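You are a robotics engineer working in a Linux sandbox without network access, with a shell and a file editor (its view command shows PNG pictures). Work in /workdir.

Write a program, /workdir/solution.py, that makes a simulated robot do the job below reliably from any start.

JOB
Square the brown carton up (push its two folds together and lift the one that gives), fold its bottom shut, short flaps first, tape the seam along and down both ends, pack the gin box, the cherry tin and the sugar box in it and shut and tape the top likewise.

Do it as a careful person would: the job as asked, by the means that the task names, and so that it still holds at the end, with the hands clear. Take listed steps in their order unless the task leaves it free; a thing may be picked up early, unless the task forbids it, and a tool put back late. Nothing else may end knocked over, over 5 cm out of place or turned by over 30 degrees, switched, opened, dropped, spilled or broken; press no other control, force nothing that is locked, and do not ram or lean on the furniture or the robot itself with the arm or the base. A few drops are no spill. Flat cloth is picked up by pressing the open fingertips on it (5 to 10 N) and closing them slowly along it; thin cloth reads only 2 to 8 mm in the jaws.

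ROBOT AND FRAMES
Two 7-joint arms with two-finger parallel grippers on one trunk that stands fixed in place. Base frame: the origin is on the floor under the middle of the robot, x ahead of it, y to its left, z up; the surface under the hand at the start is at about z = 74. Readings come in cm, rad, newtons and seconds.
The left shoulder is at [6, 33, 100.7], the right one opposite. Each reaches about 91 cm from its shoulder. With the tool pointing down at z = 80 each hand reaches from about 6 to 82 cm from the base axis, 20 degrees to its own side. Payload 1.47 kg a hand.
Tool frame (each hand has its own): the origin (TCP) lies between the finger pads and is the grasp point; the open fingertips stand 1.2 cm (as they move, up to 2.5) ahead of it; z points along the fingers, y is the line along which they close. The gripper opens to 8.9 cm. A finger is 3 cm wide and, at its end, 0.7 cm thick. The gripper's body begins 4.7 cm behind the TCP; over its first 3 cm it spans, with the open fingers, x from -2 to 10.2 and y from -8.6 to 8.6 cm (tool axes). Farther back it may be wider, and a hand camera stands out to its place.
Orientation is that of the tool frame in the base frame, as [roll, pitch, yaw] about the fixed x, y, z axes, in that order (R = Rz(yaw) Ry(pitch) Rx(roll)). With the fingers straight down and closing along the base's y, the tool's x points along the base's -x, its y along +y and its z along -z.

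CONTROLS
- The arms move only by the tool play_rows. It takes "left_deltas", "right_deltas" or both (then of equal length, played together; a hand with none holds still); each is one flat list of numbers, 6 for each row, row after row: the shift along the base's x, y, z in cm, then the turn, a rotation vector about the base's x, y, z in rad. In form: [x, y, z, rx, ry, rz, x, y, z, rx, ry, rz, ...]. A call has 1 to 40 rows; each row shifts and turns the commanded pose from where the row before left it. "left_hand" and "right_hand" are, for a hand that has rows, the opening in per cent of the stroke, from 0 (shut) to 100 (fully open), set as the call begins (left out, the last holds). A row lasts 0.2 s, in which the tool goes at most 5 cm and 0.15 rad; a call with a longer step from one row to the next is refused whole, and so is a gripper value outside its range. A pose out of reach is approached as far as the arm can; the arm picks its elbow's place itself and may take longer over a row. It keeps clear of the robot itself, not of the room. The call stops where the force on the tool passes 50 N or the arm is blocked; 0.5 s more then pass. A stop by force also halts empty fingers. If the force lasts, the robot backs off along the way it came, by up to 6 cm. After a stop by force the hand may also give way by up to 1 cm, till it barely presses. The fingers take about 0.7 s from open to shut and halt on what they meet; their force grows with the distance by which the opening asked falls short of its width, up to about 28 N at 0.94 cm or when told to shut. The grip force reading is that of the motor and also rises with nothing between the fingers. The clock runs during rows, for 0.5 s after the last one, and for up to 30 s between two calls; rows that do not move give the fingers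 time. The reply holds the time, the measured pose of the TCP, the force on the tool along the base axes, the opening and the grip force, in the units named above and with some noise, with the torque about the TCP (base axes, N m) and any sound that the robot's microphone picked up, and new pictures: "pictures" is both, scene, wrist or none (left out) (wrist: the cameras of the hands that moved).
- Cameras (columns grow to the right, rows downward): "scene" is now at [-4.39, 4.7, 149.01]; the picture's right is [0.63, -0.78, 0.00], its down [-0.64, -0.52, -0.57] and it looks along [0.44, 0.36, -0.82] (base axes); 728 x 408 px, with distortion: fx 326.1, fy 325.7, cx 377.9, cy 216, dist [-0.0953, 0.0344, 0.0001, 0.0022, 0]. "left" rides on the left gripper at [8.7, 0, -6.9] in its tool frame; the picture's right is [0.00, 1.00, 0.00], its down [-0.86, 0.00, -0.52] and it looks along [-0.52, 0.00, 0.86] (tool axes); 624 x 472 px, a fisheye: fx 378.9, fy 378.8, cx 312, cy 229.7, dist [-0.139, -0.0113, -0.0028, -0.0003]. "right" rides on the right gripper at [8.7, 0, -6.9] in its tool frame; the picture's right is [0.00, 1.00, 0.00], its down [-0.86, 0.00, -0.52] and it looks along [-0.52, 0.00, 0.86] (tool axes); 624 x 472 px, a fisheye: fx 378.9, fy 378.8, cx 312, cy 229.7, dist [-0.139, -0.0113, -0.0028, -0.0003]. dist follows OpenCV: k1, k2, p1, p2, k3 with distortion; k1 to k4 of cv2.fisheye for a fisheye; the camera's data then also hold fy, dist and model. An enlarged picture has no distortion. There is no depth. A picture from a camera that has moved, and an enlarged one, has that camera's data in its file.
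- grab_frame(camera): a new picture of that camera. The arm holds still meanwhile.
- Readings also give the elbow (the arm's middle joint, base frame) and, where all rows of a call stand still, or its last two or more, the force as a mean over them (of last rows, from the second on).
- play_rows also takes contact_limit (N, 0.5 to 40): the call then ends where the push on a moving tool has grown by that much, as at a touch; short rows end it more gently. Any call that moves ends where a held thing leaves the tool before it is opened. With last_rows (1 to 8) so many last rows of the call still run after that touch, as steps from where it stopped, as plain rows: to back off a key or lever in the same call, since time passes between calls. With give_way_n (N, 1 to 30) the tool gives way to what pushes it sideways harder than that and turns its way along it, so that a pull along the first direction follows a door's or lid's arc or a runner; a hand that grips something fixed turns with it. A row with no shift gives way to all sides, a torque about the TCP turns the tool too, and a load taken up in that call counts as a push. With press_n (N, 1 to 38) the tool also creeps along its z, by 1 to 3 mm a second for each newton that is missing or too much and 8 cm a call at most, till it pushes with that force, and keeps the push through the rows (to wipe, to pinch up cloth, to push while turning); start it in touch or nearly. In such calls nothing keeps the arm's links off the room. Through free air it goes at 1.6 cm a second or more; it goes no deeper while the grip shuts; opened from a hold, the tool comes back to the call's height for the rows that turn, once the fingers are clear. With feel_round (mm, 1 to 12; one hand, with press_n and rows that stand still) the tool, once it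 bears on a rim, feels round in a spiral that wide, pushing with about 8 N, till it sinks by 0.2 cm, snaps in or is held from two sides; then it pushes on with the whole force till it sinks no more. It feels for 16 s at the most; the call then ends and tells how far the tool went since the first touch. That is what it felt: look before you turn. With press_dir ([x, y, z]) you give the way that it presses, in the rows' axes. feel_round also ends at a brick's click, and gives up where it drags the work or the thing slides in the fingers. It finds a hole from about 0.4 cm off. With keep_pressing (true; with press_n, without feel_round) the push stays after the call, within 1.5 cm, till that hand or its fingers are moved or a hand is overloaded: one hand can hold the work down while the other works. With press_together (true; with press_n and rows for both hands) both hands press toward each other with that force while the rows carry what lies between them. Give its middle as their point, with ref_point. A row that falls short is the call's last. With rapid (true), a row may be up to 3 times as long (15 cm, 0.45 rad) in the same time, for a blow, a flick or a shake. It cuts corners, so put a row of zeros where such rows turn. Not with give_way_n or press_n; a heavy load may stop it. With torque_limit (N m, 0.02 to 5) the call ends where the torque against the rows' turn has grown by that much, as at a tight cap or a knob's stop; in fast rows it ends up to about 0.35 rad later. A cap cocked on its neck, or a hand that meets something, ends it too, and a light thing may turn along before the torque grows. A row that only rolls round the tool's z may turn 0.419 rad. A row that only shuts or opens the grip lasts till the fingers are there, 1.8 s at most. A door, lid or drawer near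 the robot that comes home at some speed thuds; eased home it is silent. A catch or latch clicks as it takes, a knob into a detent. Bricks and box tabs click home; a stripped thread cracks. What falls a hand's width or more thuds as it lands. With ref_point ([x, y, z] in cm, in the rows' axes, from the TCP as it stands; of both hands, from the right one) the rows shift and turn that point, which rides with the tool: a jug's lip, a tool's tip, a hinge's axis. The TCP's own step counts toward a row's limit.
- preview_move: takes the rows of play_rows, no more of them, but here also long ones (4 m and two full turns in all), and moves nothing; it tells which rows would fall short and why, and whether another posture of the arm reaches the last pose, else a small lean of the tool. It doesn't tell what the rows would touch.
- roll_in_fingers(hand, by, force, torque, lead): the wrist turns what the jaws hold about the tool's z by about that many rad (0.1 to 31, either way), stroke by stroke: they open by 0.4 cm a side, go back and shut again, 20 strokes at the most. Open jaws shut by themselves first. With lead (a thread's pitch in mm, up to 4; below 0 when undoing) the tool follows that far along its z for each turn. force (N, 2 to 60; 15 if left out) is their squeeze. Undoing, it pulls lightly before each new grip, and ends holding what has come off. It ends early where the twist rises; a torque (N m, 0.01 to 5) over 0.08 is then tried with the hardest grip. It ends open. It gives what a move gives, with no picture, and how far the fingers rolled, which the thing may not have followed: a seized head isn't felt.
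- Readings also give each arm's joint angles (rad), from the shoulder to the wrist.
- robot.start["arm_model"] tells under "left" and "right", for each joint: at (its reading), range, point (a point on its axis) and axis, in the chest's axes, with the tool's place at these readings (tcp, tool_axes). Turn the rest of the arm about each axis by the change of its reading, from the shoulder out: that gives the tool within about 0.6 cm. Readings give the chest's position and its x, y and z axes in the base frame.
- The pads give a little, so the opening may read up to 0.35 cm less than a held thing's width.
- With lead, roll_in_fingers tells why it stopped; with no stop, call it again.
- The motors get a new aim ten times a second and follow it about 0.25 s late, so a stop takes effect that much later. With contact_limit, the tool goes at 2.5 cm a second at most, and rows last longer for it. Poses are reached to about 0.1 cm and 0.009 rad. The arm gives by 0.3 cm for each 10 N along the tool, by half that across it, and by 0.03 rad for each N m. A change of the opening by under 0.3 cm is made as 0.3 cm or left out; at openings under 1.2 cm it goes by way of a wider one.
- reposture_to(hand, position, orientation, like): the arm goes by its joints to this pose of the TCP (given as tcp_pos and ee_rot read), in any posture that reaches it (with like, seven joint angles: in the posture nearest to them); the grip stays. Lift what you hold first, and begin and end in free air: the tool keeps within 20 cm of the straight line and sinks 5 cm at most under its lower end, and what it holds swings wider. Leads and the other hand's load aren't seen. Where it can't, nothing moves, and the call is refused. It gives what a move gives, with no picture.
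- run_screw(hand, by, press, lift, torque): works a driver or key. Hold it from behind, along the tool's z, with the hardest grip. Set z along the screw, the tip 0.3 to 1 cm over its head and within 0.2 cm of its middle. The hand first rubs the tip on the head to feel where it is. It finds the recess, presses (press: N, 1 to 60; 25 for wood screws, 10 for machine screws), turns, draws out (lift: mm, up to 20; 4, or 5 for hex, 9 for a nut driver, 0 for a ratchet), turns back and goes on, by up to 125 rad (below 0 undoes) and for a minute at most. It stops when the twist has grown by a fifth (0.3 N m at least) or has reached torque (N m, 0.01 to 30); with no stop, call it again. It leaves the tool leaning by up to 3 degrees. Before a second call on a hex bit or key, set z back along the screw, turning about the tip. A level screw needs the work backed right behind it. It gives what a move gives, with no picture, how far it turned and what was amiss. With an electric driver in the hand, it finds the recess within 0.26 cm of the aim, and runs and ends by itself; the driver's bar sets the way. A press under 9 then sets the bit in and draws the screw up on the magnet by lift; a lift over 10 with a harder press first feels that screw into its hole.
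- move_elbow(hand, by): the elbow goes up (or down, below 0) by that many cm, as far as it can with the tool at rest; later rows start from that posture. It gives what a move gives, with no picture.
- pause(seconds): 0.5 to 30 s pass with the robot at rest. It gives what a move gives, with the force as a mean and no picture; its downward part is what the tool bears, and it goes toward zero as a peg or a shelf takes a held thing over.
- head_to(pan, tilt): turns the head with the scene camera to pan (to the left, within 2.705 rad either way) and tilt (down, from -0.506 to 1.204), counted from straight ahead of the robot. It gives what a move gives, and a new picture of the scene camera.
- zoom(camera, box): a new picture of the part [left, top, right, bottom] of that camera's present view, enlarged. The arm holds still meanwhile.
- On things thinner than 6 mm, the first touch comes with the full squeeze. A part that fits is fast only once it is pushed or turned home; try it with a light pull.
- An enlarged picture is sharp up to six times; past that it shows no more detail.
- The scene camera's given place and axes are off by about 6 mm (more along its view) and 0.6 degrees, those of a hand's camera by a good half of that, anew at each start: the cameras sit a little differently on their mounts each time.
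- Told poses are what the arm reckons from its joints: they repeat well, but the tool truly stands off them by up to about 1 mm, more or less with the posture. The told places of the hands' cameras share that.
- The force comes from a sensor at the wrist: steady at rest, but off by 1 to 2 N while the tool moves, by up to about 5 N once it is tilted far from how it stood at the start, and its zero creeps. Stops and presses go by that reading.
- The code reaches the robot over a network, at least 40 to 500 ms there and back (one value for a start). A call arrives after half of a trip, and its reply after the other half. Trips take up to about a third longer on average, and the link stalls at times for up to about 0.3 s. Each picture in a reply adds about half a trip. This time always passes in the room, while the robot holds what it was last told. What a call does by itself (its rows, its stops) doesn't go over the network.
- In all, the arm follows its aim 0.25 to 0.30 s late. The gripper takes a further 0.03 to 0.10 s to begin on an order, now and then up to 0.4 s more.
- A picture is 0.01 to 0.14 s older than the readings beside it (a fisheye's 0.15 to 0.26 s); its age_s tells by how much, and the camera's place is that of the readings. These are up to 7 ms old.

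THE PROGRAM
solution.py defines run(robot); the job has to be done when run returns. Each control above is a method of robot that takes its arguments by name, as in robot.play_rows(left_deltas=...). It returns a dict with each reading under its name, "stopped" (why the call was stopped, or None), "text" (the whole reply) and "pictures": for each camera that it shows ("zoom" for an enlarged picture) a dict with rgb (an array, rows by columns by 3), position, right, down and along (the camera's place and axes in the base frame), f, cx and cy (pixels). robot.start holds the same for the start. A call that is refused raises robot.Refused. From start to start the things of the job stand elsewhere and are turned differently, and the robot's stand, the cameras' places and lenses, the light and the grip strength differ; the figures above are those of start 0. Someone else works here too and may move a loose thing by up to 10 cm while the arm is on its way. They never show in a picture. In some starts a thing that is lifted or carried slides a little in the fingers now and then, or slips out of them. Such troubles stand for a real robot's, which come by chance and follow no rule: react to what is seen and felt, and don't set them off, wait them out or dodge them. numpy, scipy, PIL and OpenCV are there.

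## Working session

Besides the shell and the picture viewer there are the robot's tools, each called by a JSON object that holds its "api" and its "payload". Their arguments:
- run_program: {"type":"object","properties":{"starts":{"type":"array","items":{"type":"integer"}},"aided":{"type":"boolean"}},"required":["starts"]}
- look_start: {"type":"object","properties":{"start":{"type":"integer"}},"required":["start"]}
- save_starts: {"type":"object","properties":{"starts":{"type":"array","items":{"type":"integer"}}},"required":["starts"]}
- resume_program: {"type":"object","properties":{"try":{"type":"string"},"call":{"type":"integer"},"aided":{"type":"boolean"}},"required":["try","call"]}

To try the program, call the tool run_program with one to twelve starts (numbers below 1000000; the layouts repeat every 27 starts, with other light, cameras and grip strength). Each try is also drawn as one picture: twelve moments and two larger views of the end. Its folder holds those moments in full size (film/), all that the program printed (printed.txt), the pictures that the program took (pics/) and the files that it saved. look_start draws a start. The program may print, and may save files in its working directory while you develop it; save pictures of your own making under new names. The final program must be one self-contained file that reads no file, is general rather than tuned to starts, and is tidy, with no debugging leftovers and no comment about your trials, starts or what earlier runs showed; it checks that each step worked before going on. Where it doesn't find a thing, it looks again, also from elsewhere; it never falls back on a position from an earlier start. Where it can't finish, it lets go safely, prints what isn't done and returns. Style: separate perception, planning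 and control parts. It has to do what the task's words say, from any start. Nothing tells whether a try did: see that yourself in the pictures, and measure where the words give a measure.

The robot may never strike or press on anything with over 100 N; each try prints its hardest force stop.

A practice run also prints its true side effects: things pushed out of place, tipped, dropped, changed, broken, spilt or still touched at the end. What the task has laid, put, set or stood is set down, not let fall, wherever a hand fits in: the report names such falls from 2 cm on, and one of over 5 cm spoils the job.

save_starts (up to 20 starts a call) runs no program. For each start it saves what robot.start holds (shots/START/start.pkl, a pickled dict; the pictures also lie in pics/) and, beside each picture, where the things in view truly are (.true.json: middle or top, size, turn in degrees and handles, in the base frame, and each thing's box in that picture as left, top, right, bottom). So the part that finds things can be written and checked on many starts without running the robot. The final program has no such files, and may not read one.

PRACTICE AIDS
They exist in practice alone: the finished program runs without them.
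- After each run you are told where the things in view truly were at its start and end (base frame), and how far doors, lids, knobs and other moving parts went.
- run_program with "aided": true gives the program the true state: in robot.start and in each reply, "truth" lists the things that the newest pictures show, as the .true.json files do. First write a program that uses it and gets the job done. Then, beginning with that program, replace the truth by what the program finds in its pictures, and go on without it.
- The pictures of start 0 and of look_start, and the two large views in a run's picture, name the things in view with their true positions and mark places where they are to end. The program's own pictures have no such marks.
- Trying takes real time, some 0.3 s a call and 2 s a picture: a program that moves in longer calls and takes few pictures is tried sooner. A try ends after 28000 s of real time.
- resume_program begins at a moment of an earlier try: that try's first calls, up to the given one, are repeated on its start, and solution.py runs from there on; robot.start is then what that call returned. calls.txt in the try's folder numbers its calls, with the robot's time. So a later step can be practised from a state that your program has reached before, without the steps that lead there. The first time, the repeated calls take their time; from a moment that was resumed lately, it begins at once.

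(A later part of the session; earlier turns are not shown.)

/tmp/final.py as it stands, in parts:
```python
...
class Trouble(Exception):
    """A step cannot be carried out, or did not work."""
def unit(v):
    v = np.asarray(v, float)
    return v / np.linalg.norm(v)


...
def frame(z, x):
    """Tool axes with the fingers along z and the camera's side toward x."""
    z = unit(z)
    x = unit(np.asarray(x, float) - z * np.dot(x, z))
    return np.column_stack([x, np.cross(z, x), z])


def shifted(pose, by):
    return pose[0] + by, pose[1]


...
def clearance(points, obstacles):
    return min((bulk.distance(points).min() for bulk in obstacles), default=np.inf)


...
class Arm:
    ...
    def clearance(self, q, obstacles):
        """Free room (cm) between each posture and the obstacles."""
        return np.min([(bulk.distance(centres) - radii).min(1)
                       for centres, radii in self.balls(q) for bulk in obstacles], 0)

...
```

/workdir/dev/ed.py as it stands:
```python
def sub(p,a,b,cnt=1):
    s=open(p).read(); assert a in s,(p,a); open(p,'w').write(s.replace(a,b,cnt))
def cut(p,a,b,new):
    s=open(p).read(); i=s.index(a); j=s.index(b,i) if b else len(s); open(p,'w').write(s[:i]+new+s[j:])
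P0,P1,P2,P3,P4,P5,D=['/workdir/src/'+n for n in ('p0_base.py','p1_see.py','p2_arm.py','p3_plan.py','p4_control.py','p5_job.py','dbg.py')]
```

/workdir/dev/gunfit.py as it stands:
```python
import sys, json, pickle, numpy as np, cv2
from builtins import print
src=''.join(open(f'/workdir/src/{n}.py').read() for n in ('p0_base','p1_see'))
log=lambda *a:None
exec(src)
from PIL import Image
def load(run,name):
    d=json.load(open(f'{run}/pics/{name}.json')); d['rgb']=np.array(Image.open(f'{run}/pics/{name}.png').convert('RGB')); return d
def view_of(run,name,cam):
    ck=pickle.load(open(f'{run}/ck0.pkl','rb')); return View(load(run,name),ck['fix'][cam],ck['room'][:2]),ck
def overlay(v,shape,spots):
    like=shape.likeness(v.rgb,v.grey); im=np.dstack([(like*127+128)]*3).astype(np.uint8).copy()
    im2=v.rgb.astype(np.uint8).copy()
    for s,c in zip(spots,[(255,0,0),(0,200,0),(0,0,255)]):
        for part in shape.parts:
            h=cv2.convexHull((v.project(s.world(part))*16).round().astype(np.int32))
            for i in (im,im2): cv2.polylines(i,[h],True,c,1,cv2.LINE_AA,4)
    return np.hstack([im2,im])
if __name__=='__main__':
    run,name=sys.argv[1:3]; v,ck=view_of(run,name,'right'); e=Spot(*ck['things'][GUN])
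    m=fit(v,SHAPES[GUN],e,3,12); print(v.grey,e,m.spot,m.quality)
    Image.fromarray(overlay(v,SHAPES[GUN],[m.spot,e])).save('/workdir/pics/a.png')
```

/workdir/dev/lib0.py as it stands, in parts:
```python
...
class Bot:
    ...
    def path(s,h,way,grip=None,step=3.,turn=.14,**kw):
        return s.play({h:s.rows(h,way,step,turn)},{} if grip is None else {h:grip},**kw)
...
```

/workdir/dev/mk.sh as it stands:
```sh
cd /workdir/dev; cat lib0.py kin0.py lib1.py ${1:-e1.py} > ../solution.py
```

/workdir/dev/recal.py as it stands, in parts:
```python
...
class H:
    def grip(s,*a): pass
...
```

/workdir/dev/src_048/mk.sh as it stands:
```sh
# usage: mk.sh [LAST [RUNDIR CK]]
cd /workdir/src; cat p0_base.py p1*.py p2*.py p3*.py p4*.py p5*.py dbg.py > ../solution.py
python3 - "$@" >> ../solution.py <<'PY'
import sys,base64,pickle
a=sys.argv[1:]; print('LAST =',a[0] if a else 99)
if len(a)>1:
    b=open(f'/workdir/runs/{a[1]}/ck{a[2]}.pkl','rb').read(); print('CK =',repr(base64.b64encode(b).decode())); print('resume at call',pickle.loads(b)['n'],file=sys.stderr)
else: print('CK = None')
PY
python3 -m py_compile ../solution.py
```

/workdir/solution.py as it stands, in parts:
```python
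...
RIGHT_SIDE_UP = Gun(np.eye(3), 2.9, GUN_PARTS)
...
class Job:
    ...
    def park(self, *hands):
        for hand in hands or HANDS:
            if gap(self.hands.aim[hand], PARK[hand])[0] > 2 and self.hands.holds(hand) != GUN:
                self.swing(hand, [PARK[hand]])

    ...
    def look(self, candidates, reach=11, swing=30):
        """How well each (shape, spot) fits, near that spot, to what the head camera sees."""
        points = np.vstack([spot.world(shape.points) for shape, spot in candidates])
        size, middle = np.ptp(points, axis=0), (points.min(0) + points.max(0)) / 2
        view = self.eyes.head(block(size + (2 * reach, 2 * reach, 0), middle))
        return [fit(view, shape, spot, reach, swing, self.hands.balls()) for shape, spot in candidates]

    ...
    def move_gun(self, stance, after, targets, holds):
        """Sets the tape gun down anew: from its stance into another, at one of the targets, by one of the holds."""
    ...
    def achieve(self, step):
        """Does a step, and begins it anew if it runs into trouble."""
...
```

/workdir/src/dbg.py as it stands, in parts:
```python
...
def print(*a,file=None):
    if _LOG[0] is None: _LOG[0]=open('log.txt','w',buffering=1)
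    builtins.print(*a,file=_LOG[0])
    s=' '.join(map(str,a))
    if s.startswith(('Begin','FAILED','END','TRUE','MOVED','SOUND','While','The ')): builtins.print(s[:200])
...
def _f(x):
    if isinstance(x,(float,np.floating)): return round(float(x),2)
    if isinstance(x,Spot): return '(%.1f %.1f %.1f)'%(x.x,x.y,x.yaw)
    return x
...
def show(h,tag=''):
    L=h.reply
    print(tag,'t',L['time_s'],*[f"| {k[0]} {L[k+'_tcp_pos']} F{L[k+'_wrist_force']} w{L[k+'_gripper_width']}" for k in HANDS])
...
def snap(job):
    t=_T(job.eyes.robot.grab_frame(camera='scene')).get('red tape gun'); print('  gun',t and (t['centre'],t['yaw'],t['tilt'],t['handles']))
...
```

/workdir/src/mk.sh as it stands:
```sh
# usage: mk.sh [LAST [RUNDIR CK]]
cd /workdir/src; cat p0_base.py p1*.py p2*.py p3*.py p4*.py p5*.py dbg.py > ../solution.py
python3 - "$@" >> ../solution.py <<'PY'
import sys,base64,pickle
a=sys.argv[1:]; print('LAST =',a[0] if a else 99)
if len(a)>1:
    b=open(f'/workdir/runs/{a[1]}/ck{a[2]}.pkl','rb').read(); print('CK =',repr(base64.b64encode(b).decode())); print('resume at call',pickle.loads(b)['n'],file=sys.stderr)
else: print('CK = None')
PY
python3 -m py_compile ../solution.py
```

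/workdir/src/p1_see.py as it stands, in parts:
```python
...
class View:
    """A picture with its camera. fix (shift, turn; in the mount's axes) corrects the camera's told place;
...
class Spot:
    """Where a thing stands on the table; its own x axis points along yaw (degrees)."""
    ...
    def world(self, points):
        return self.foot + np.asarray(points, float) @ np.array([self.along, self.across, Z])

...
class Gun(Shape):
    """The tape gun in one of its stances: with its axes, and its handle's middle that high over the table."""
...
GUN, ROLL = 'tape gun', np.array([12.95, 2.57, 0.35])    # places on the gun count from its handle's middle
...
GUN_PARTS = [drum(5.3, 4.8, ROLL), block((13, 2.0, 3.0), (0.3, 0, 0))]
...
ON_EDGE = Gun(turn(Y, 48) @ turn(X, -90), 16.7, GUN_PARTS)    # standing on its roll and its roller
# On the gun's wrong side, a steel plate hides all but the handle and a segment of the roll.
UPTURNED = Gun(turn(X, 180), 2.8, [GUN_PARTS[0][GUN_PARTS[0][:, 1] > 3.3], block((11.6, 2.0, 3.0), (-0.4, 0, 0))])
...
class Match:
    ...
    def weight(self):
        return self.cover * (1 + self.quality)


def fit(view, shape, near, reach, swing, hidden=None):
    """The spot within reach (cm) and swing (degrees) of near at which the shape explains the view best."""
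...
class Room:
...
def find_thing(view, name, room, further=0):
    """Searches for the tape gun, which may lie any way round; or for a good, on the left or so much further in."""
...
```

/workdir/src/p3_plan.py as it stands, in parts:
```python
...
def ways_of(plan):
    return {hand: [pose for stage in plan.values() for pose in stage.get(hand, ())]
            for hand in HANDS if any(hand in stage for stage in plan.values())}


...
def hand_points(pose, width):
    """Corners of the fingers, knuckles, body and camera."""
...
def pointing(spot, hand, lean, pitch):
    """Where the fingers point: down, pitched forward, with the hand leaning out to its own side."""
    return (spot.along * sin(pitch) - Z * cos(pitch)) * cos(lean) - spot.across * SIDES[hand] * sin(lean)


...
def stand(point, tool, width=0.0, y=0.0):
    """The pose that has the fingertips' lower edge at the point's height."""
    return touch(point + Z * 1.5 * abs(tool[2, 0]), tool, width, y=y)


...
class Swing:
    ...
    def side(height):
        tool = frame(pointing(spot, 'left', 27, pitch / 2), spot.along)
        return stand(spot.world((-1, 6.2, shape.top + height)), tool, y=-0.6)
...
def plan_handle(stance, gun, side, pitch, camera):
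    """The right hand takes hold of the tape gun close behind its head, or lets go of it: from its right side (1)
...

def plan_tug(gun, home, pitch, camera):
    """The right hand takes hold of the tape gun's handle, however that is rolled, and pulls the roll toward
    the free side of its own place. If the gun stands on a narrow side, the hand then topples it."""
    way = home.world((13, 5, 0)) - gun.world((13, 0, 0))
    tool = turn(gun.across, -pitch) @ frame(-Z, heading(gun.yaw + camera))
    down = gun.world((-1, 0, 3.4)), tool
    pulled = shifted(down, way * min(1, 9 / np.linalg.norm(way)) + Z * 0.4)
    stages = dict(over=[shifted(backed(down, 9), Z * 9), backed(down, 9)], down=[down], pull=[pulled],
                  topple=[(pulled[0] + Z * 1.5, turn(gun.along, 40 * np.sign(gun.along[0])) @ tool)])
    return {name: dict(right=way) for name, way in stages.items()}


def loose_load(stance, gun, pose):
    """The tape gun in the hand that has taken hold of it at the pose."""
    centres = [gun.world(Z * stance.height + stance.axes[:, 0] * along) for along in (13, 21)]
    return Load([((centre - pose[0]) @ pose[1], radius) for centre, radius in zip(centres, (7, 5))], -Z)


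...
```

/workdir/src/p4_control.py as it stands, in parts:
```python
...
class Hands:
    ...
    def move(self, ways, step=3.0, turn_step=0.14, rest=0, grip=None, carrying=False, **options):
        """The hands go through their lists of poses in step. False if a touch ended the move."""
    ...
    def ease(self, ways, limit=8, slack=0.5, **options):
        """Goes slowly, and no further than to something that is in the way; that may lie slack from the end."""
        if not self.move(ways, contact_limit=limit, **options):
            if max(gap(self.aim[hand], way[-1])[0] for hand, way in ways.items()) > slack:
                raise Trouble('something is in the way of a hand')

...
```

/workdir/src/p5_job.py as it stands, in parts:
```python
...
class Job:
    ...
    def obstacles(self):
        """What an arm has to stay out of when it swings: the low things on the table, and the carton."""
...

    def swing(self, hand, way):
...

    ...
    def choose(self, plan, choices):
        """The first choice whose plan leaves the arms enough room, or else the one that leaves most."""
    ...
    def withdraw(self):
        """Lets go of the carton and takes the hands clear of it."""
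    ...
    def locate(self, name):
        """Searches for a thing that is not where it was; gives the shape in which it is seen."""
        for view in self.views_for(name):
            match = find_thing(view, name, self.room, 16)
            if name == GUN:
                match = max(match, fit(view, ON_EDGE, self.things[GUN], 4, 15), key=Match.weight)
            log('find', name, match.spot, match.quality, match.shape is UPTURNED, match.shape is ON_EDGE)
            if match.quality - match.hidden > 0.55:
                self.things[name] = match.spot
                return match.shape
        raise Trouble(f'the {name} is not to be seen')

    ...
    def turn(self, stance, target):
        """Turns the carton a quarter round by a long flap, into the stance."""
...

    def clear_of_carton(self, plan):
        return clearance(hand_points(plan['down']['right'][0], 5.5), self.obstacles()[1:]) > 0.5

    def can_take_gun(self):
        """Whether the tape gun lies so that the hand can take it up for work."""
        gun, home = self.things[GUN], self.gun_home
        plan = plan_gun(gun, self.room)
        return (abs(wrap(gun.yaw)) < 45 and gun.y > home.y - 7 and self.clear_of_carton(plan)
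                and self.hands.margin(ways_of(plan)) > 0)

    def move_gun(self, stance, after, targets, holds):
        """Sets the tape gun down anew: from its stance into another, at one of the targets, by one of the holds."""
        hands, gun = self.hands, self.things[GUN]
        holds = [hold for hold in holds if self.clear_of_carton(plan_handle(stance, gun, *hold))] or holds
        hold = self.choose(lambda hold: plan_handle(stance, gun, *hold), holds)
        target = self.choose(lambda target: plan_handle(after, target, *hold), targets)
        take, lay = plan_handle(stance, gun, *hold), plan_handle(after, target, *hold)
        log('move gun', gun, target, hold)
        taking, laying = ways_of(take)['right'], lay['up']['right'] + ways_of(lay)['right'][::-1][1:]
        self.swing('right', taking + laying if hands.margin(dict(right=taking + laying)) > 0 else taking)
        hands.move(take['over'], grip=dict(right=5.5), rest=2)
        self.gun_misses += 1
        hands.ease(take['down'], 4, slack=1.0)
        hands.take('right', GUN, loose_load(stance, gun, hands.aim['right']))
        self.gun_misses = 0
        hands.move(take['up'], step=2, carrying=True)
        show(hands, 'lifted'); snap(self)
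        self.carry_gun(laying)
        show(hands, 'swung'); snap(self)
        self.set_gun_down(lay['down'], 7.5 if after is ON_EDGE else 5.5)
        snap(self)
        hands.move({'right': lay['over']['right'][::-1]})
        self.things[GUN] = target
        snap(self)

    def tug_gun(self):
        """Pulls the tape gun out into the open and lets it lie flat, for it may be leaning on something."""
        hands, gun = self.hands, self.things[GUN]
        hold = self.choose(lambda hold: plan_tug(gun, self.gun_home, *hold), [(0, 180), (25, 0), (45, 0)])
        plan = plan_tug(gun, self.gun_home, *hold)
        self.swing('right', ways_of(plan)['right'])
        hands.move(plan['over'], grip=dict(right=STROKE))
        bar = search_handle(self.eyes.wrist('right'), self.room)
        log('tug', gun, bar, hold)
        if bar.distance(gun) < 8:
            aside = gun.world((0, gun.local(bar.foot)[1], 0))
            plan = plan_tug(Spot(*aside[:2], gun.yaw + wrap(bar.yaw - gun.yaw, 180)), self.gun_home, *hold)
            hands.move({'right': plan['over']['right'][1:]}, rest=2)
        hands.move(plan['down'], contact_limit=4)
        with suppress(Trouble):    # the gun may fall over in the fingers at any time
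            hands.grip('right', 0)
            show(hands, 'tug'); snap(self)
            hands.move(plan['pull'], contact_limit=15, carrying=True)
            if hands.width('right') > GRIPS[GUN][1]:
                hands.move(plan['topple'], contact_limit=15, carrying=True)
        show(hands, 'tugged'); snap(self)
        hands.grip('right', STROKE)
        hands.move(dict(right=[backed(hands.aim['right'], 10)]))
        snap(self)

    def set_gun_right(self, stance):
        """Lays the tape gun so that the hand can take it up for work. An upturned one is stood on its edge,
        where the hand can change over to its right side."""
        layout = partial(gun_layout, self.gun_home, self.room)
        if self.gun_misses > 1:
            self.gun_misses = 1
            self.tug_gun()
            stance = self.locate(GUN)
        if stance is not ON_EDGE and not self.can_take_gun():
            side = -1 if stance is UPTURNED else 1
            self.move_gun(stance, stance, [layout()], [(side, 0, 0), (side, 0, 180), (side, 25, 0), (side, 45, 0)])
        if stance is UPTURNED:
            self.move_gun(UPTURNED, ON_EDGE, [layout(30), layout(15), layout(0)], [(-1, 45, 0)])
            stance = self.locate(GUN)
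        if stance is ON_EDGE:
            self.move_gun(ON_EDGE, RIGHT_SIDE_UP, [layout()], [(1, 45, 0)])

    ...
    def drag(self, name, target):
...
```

```bash
cd /workdir; python3 - <<'EOF'
exec(open('/workdir/dev/ed.py').read())
sub(P1,'''# On the gun's wrong side,''','''ON_SIDE = Gun(turn(Y, -7) @ turn(X, 90), 1.8, GUN_PARTS)      # standing on its handle and its roller
# On the gun's wrong side,''')
cut(P3,'def plan_tug(','def loose_load(','''def plan_shove(gun, way, lean, pitch):
    """The right hand presses on the tape gun's head, however high that is, and slides it along the way."""
    tool = frame(pointing(Spot(0, 0, 0), 'right', lean, pitch), -Y)

    def pose(share, height):
        return stand(gun.world((ROLL[0], 0, height)) + way * share, tool)
    stages = dict(over=[shifted(pose(0, 22), X * min(0, 55 - gun.x))], near=[pose(0, 14)], down=[pose(0, 4)],
                  slide=[pose(share, 5.5) for share in (0.2, 0.4, 0.6, 0.8, 1)])
    return {name: dict(right=poses) for name, poses in stages.items()}


def shove_way(stance, gun, home):
    """A way toward the free side of the tape gun's own place; one that topples it, if it stands on its side."""
    way = home.world((ROLL[0], 4, 0)) - gun.world((ROLL[0], 0, 0))
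    if stance is ON_SIDE:
        return gun.across * np.copysign(9, way @ gun.across)
    return unit(way) * np.clip(np.linalg.norm(way), 4, 9)


''')
cut(P5,'    def clear_of_carton(','    def can_take_gun(','''    def clear_of_carton(self, poses, opening=5.5):
        return min(clearance(hand_points(pose, opening), self.obstacles()[1:]) for pose in poses) > 0.5

''')
sub(P5,"self.clear_of_carton(plan)\n","self.clear_of_carton(plan['down']['right'])\n")
sub(P5,'''        holds = [hold for hold in holds if self.clear_of_carton(plan_handle(stance, gun, *hold))] or holds
''','''        holds = [hold for hold in holds if self.clear_of_carton(plan_handle(stance, gun, *hold)['down']['right'])]
        if not holds:
            self.gun_misses += 2
            raise Trouble('the tape gun lies too near to the carton')
''')
cut(P5,'    def tug_gun(','    def set_gun_right(','''    def shove_gun(self, stance):
        """Slides the tape gun out into the open, where it comes to lie flat; it may be leaning on something."""
        hands, gun, home = self.hands, self.things[GUN], self.gun_home
        if gun.world((ROLL[0], 0, 0))[1] < home.y - 16:
            raise Trouble('the tape gun lies among other things')
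        plan_for = partial(plan_shove, gun, shove_way(stance, gun, home))
        slants = [(lean, pitch) for lean in (8, 25, 40) for pitch in (0, 20, 35)]
        slants = [slant for slant in slants if self.clear_of_carton(plan_for(*slant)['down']['right'], 0)] or slants[6:]
        plan = plan_for(*self.choose(lambda slant: plan_for(*slant), slants))
        log('shove', gun, shove_way(stance, gun, home), slants[0]); snap(self)
        self.swing('right', ways_of(plan)['right'])
        hands.grip('right', 0)
        hands.ease(plan['near'], 4)
        if hands.move(plan['down'], contact_limit=3):
            raise Trouble('the tape gun is not under the fingers')
        with suppress(Trouble):    # it may topple from under the fingers
            hands.drag(plan['slide'], 8)
        show(hands, 'shoved'); snap(self)
        self.withdraw()

''')
sub(P5,'''        if self.gun_misses > 1:
            self.gun_misses = 1
            self.tug_gun()
            stance = self.locate(GUN)
''','''        if stance is ON_SIDE or self.gun_misses > 1:
            self.gun_misses = min(self.gun_misses, 1)
            self.shove_gun(stance)
            stance = self.locate(GUN)
        if stance is ON_SIDE:
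            raise Trouble('the tape gun has not toppled')
''')
sub(P5,'''                match = max(match, fit(view, ON_EDGE, self.things[GUN], 4, 15), key=Match.weight)
            log('find', name, match.spot, match.quality, match.shape is UPTURNED, match.shape is ON_EDGE)''','''                standing = fit(view, ON_SIDE, match.spot, 4, 20), fit(view, ON_EDGE, self.things[GUN], 4, 15)
                log('stances', *[(_f(m.quality), _f(m.weight() * 100)) for m in (match, *standing)])
                match = max(match, *standing, key=Match.weight)
            log('find', name, match.spot, match.quality, match.shape is UPTURNED, match.shape is ON_EDGE, match.shape is ON_SIDE)''')
EOF
cat > dev/stances.py <<'EOF'
exec(open('/workdir/dev/gunfit.py').read().split("if __name__")[0])
import glob,os
def zview(run,f):
    ck=pickle.load(open(f'{run}/ck0.pkl','rb')); w=ck['wide']; mount=np.array([w[k] for k in ('right','down','along')],float).T
    r=ck['room']; return View(load(run,f),ck['fix']['scene'],r[:2],mount),Room(r[0],r[1],Spot(*r[2]))
def test(run,f):
    v,room=zview(run,f); m=find_thing(v,GUN,room); s=fit(v,ON_SIDE,m.spot,4,20)
    print(run[-11:],f,*['(%.1f %.1f %.0f) q%.2f w%.2f'%(k.spot.x,k.spot.y,k.spot.yaw,k.quality,k.weight()*100) for k in (m,s)],'up' if m.shape is UPTURNED else '','SIDE' if s.weight()>m.weight() else '')
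R='/workdir/runs/'
for f in ('218','228','238','253','278','286'): test(R+'070_start52',f+'_zoom')
for run in sorted(glob.glob(R+'070_*')+glob.glob(R+'069_*')):
    test(run,sorted(os.path.basename(f)[:-4] for f in glob.glob(run+'/pics/0*_zoom.png'))[0])
for run in ('068_start0','068_start10','068_start17','069_start44','067_start28'):
    for f in sorted(glob.glob(R+run+'/pics/*_zoom.png')):
        n=int(os.path.basename(f)[:-9]); d=json.load(open(f[:-4]+'.json'))
        if n>120 and d['f']<900: test(R+run,os.path.basename(f)[:-4])
EOF
python3 dev/stances.py
```

```text
070_start52 218_zoom (64.5 -29.0 9) q0.70 w0.77 (65.2 -30.0 -4) q0.83 w1.05 up SIDE
070_start52 228_zoom (65.1 -29.0 9) q0.69 w0.76 (65.7 -29.8 -3) q0.83 w1.04 up SIDE
070_start52 238_zoom (65.6 -28.9 9) q0.69 w0.76 (66.3 -29.7 -3) q0.83 w1.04 up SIDE
070_start52 253_zoom (66.4 -25.0 11) q0.65 w0.77 (66.4 -25.4 -5) q0.79 w1.10 up SIDE
070_start52 278_zoom (65.1 -15.0 16) q0.67 w0.72 (65.0 -15.8 5) q0.78 w0.99 up SIDE
070_start52 286_zoom (65.3 -17.6 13) q0.64 w0.73 (65.2 -18.3 -1) q0.87 w1.17 up SIDE
069_start39 006_zoom (49.1 -23.4 -6) q0.93 w1.98 (47.4 -23.7 10) q0.65 w1.10  
069_start40 006_zoom (52.5 -23.3 -2) q0.93 w2.01 (50.8 -23.8 16) q0.67 w1.17  
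069_start41 006_zoom (61.4 -24.4 13) q0.95 w1.78 (60.4 -25.5 35) q0.71 w1.09  
069_start42 006_zoom (66.9 -26.4 -1) q0.92 w1.60 (65.0 -27.0 18) q0.67 w0.96  
069_start43 006_zoom (52.5 -19.1 -9) q0.93 w1.88 (50.6 -19.1 4) q0.64 w0.98  
069_start44 006_zoom (49.6 -22.5 3) q0.93 w2.19 (48.3 -23.1 22) q0.68 w1.32  
069_start45 006_zoom (38.5 -9.3 -18) q0.93 w2.41 (38.7 -9.2 -14) q0.71 w1.27  
069_start46 006_zoom (55.7 -22.4 -11) q0.93 w1.95 (53.9 -22.4 2) q0.65 w1.04  
069_start47 006_zoom (52.4 -23.1 -2) q0.93 w2.00 (50.9 -23.6 16) q0.67 w1.15  
069_start48 006_zoom (44.6 -21.5 15) q0.97 w2.40 (44.1 -22.1 34) q0.73 w1.51  
069_start49 006_zoom (64.4 -29.7 15) q0.96 w1.82 (63.6 -30.7 39) q0.73 w1.15  
069_start50 006_zoom (55.8 -21.7 -6) q0.93 w1.81 (53.8 -22.0 9) q0.65 w0.98  
070_start51 007_zoom (49.1 -21.6 -11) q0.93 w1.99 (47.3 -21.6 3) q0.65 w1.07  
070_start52 006_zoom (64.0 -25.0 -4) q0.92 w1.59 (64.7 -25.2 6) q0.67 w0.91  
070_start53 006_zoom (47.5 -23.3 -1) q0.93 w2.12 (46.1 -23.7 17) q0.68 w1.25  
070_start54 006_zoom (44.1 -12.5 -10) q0.94 w2.25 (44.3 -12.6 -3) q0.69 w1.18  
070_start55 006_zoom (52.6 -25.8 -0) q0.93 w1.94 (51.2 -26.4 19) q0.68 w1.15  
070_start56 006_zoom (52.2 -28.7 6) q0.94 w1.99 (51.1 -29.5 27) q0.71 w1.25  
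070_start57 006_zoom (63.6 -19.4 -3) q0.92 w1.62 (61.7 -19.8 12) q0.65 w0.90  
070_start58 006_zoom (54.1 -23.8 11) q0.94 w2.20 (53.1 -24.6 31) q0.71 w1.43  
070_start59 006_zoom (57.5 -24.8 -17) q0.93 w1.69 (55.3 -24.5 -4) q0.63 w0.85  
070_start60 006_zoom (49.8 -31.1 11) q0.96 w2.23 (49.2 -31.8 34) q0.73 w1.44  
070_start61 006_zoom (57.4 -28.3 -2) q0.93 w1.76 (55.7 -28.9 18) q0.68 w1.05  
070_start62 006_zoom (58.1 -25.0 -9) q0.93 w1.67 (56.0 -25.2 7) q0.64 w0.87  
/068_start0 123_zoom (43.9 -12.9 -11) q0.95 w2.40 (43.1 -12.8 -2) q0.68 w1.26  
/068_start0 126_zoom (43.8 -12.9 -11) q0.94 w2.47 (43.2 -12.9 -1) q0.67 w1.28  
/068_start0 173_zoom (46.5 -17.8 0) q0.79 w1.31 (46.6 -18.6 -14) q0.64 w0.90 up 
/068_start0 188_zoom (48.1 -17.7 1) q0.86 w1.28 (48.1 -18.5 -12) q0.61 w0.69 up 
/068_start0 200_zoom (49.7 -17.8 2) q0.86 w1.14 (49.6 -18.6 -10) q0.58 w0.51 up 
/068_start0 213_zoom (61.6 -50.7 -54) q0.00 w0.00 (62.4 -51.7 -53) q0.00 w0.00  
/068_start0 256_zoom (43.1 -30.5 53) q0.82 w2.68 (43.7 -30.1 76) q0.72 w2.24  
/068_start0 261_zoom (43.1 -30.5 52) q0.82 w2.68 (43.7 -30.1 76) q0.72 w2.24  
/068_start0 274_zoom (43.1 -30.5 52) q0.82 w2.69 (43.7 -30.1 76) q0.72 w2.25  
/068_start0 289_zoom (46.5 -31.5 71) q0.83 w2.62 (47.1 -29.9 94) q0.73 w2.17  
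/068_start0 300_zoom (49.8 -32.0 82) q0.83 w2.52 (49.8 -30.3 105) q0.77 w2.15  
/068_start0 312_zoom (50.6 -29.6 111) q0.74 w1.59 (49.4 -27.7 128) q0.73 w1.47  
068_start10 168_zoom (49.2 -25.4 14) q0.69 w0.50 (48.5 -26.1 15) q0.37 w-0.29 up 
068_start10 180_zoom (53.1 -21.4 11) q0.70 w0.49 (53.2 -22.0 -0) q0.39 w-0.26 up 
068_start10 217_zoom (71.7 -38.2 110) q0.81 w1.55 (70.2 -36.1 130) q0.67 w1.25  
068_start17 122_zoom (49.6 -22.6 3) q0.93 w2.24 (48.3 -23.1 22) q0.72 w1.51  
068_start17 174_zoom (48.5 -24.5 24) q0.67 w0.49 (47.9 -25.4 27) q0.43 w-0.20 up 
068_start17 194_zoom (61.6 -36.4 100) q0.79 w1.76 (61.0 -34.5 122) q0.70 w1.52  
069_start44 121_zoom (49.6 -22.5 3) q0.93 w2.29 (48.3 -23.0 22) q0.71 w1.53  
069_start44 132_zoom (49.5 -22.5 3) q0.93 w2.14 (48.4 -23.2 23) q0.69 w1.31  
069_start44 156_zoom (75.6 -68.4 128) q0.00 w0.00 (73.0 -69.1 108) q0.00 w0.00  
069_start44 218_zoom (85.8 -17.5 -57) q0.63 w0.73 (76.8 -16.2 -34) q0.53 w0.82  SIDE
069_start44 219_zoom (88.8 -21.2 -55) q0.67 w0.80 (90.3 -21.5 -57) q0.64 w0.69  
069_start44 235_zoom (50.7 -22.4 4) q0.79 w1.34 (49.4 -22.9 23) q0.59 w0.75  
069_start44 239_zoom (50.3 -22.5 3) q0.88 w1.66 (48.9 -23.1 22) q0.61 w0.85  
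069_start44 247_zoom (50.5 -22.4 3) q0.95 w2.19 (49.3 -23.1 23) q0.69 w1.32  
069_start44 252_zoom (8.2 25.5 -146) q0.00 w0.00 (6.7 29.1 -166) q0.00 w0.00  
069_start44 260_zoom (50.2 -22.5 2) q0.71 w0.91 (51.5 -22.6 11) q0.63 w0.66  
069_start44 263_zoom (50.6 -22.5 3) q0.93 w2.10 (49.4 -23.1 23) q0.68 w1.28  
069_start44 290_zoom (50.6 -22.5 3) q0.93 w2.11 (49.4 -23.2 23) q0.68 w1.29  
069_start44 301_zoom (50.6 -22.4 3) q0.93 w2.13 (49.4 -23.1 22) q0.68 w1.31  
069_start44 309_zoom (50.6 -22.4 3) q0.93 w2.10 (49.4 -23.1 22) q0.68 w1.28  
069_start44 320_zoom (50.6 -22.5 3) q0.93 w2.14 (49.3 -23.1 22) q0.68 w1.31  
069_start44 329_zoom (50.6 -22.4 3) q0.93 w2.11 (49.4 -23.1 22) q0.68 w1.29  
069_start44 339_zoom (50.6 -22.5 3) q0.93 w2.13 (49.4 -23.1 23) q0.68 w1.30  
069_start44 349_zoom (50.4 -22.5 4) q0.85 w1.53 (49.0 -23.1 25) q0.63 w0.83  
069_start44 356_zoom (50.6 -22.4 4) q0.94 w2.05 (49.3 -23.1 23) q0.66 w1.19  
069_start44 360_zoom (50.3 -22.4 4) q0.64 w0.43 (48.7 -22.8 9) q0.47 w-0.03  
069_start44 367_zoom (50.6 -2.2 79) q0.01 w-0.31 (54.8 -1.5 81) q0.04 w-0.48 up 
069_start44 371_zoom (50.6 -22.5 3) q0.93 w2.15 (49.3 -23.1 22) q0.68 w1.31  
069_start44 379_zoom (50.6 -22.5 4) q0.93 w2.16 (49.3 -23.1 23) q0.68 w1.33  
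069_start44 381_zoom (50.6 -22.5 3) q0.93 w2.13 (49.4 -23.1 23) q0.68 w1.31  
069_start44 384_zoom (50.3 -22.4 4) q0.86 w1.62 (49.0 -23.1 25) q0.62 w0.84  
069_start44 401_zoom (50.6 -22.4 3) q0.93 w2.13 (49.4 -23.1 23) q0.69 w1.30  
069_start44 403_zoom (50.6 -22.4 3) q0.93 w2.10 (49.3 -23.1 23) q0.69 w1.29  
069_start44 415_zoom (50.6 -22.4 3) q0.93 w2.12 (49.3 -23.1 23) q0.68 w1.29  
069_start44 437_zoom (50.1 -26.3 10) q0.70 w0.56 (50.6 -27.3 -7) q0.34 w-0.17 up 
069_start44 442_zoom (50.1 -26.3 9) q0.70 w0.57 (50.5 -27.3 -7) q0.35 w-0.16 up 
069_start44 461_zoom (62.3 -38.2 100) q0.81 w1.78 (61.8 -36.1 122) q0.70 w1.50  
069_start44 500_zoom (84.8 -42.1 -93) q0.00 w0.03 (86.6 -42.8 -98) q0.00 w0.03  
069_start44 553_zoom (63.9 -13.8 -39) q0.44 w0.39 (66.7 -14.3 -16) q0.48 w0.32  
067_start28 121_zoom (52.9 -25.8 0) q0.93 w1.93 (51.5 -26.4 19) q0.69 w1.19  
067_start28 132_zoom (52.9 -25.9 0) q0.93 w1.86 (51.5 -26.5 19) q0.69 w1.11  
067_start28 159_zoom (50.7 -27.7 -3) q0.73 w1.11 (50.5 -28.4 -16) q0.74 w1.13 up SIDE
067_start28 168_zoom (50.6 -27.7 -3) q0.74 w1.11 (50.5 -28.5 -16) q0.74 w1.14 up SIDE
067_start28 180_zoom (50.4 -28.0 -3) q0.88 w1.18 (50.5 -29.0 -15) q0.65 w0.67 up 
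067_start28 186_zoom (50.5 -28.0 -3) q0.87 w1.17 (50.5 -28.9 -15) q0.64 w0.65 up 
067_start28 196_zoom (51.0 -28.3 -3) q0.85 w1.18 (50.9 -29.2 -15) q0.67 w0.75 up 
067_start28 202_zoom (50.9 -28.3 -3) q0.86 w1.18 (51.0 -29.2 -15) q0.66 w0.75 up 
067_start28 211_zoom (51.4 -28.4 -3) q0.84 w1.16 (51.4 -29.3 -16) q0.68 w0.81 up 
067_start28 217_zoom (51.4 -28.4 -3) q0.84 w1.17 (51.3 -29.2 -16) q0.68 w0.81 up 
067_start28 226_zoom (52.2 -28.6 -1) q0.78 w1.12 (52.0 -29.4 -14) q0.73 w1.03 up 
067_start28 232_zoom (52.2 -28.6 -1) q0.78 w1.13 (52.1 -29.4 -14) q0.73 w1.04 up 
067_start28 241_zoom (52.1 -28.8 -2) q0.85 w1.16 (52.0 -29.7 -14) q0.67 w0.75 up 
067_start28 247_zoom (52.0 -28.8 -2) q0.86 w1.16 (52.0 -29.6 -14) q0.67 w0.74 up 
```

```bash
cd /workdir; cat > dev/exp_tug.py <<'EOF'
def EXP(job):
    job.park(); room,home=job.room,job.gun_home; layout=partial(gun_layout,home,room); hands=job.hands
    print('== flip'); job.move_gun(RIGHT_SIDE_UP,ON_EDGE,[layout(30)],[(1,45,0)]); job.park()
    [m]=job.look([(ON_EDGE,job.things[GUN])],4,15); log('on edge',job.things[GUN],m.spot,m.quality); job.things[GUN]=m.spot
    V=[(135,-4,0),(108,-4,0),(180,-9,10),(108,0,0),(135,2,0),(112,-5,0)]
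    k=int(round(room.front))%len(V); log('variant',k,V[k])
    roll,dy,yaw=V[k]
    odd=Gun(turn(X,roll),4.0,GUN_PARTS)
    job.move_gun(ON_EDGE,odd,[Spot(min(home.x+2,56),home.y+dy,yaw)],[(-1,45,0)]); job.park(); snap(job); job.things[GUN]=job.gun_home
    job.gun_misses=2*(k==2)
    print('== rescue'); job.achieve(job.return_gun); snap(job)
EOF
sh src/mk.sh 5; cat dev/exp_tug.py >> solution.py; python3 - <<'EOF'
import pickle
RM=pickle.load(open('/workdir/dev/rooms.pkl','rb'))
print({k:(round(v[0],2),int(round(v[0]))%6) for k,v in (RM.items() if isinstance(RM,dict) else enumerate(RM))})
EOF
```

```text
{0: (28.5, 4), 1: (38.0, 2), 2: (38.0, 2), 3: (38.0, 2), 4: (36.75, 1), 5: (38.75, 3), 6: (31.5, 2), 7: (41.75, 0), 8: (48.25, 0), 9: (43.0, 1), 10: (40.25, 4), 11: (38.0, 2), 12: (32.25, 2), 13: (36.25, 0), 14: (46.75, 5), 15: (48.75, 1), 16: (36.75, 1), 17: (32.5, 2), 18: (18.5, 0), 19: (43.5, 2), 20: (36.25, 0), 21: (22.5, 4), 22: (42.25, 0), 23: (35.75, 0), 24: (32.25, 2), 25: (47.25, 5), 26: (31.25, 1)}
```

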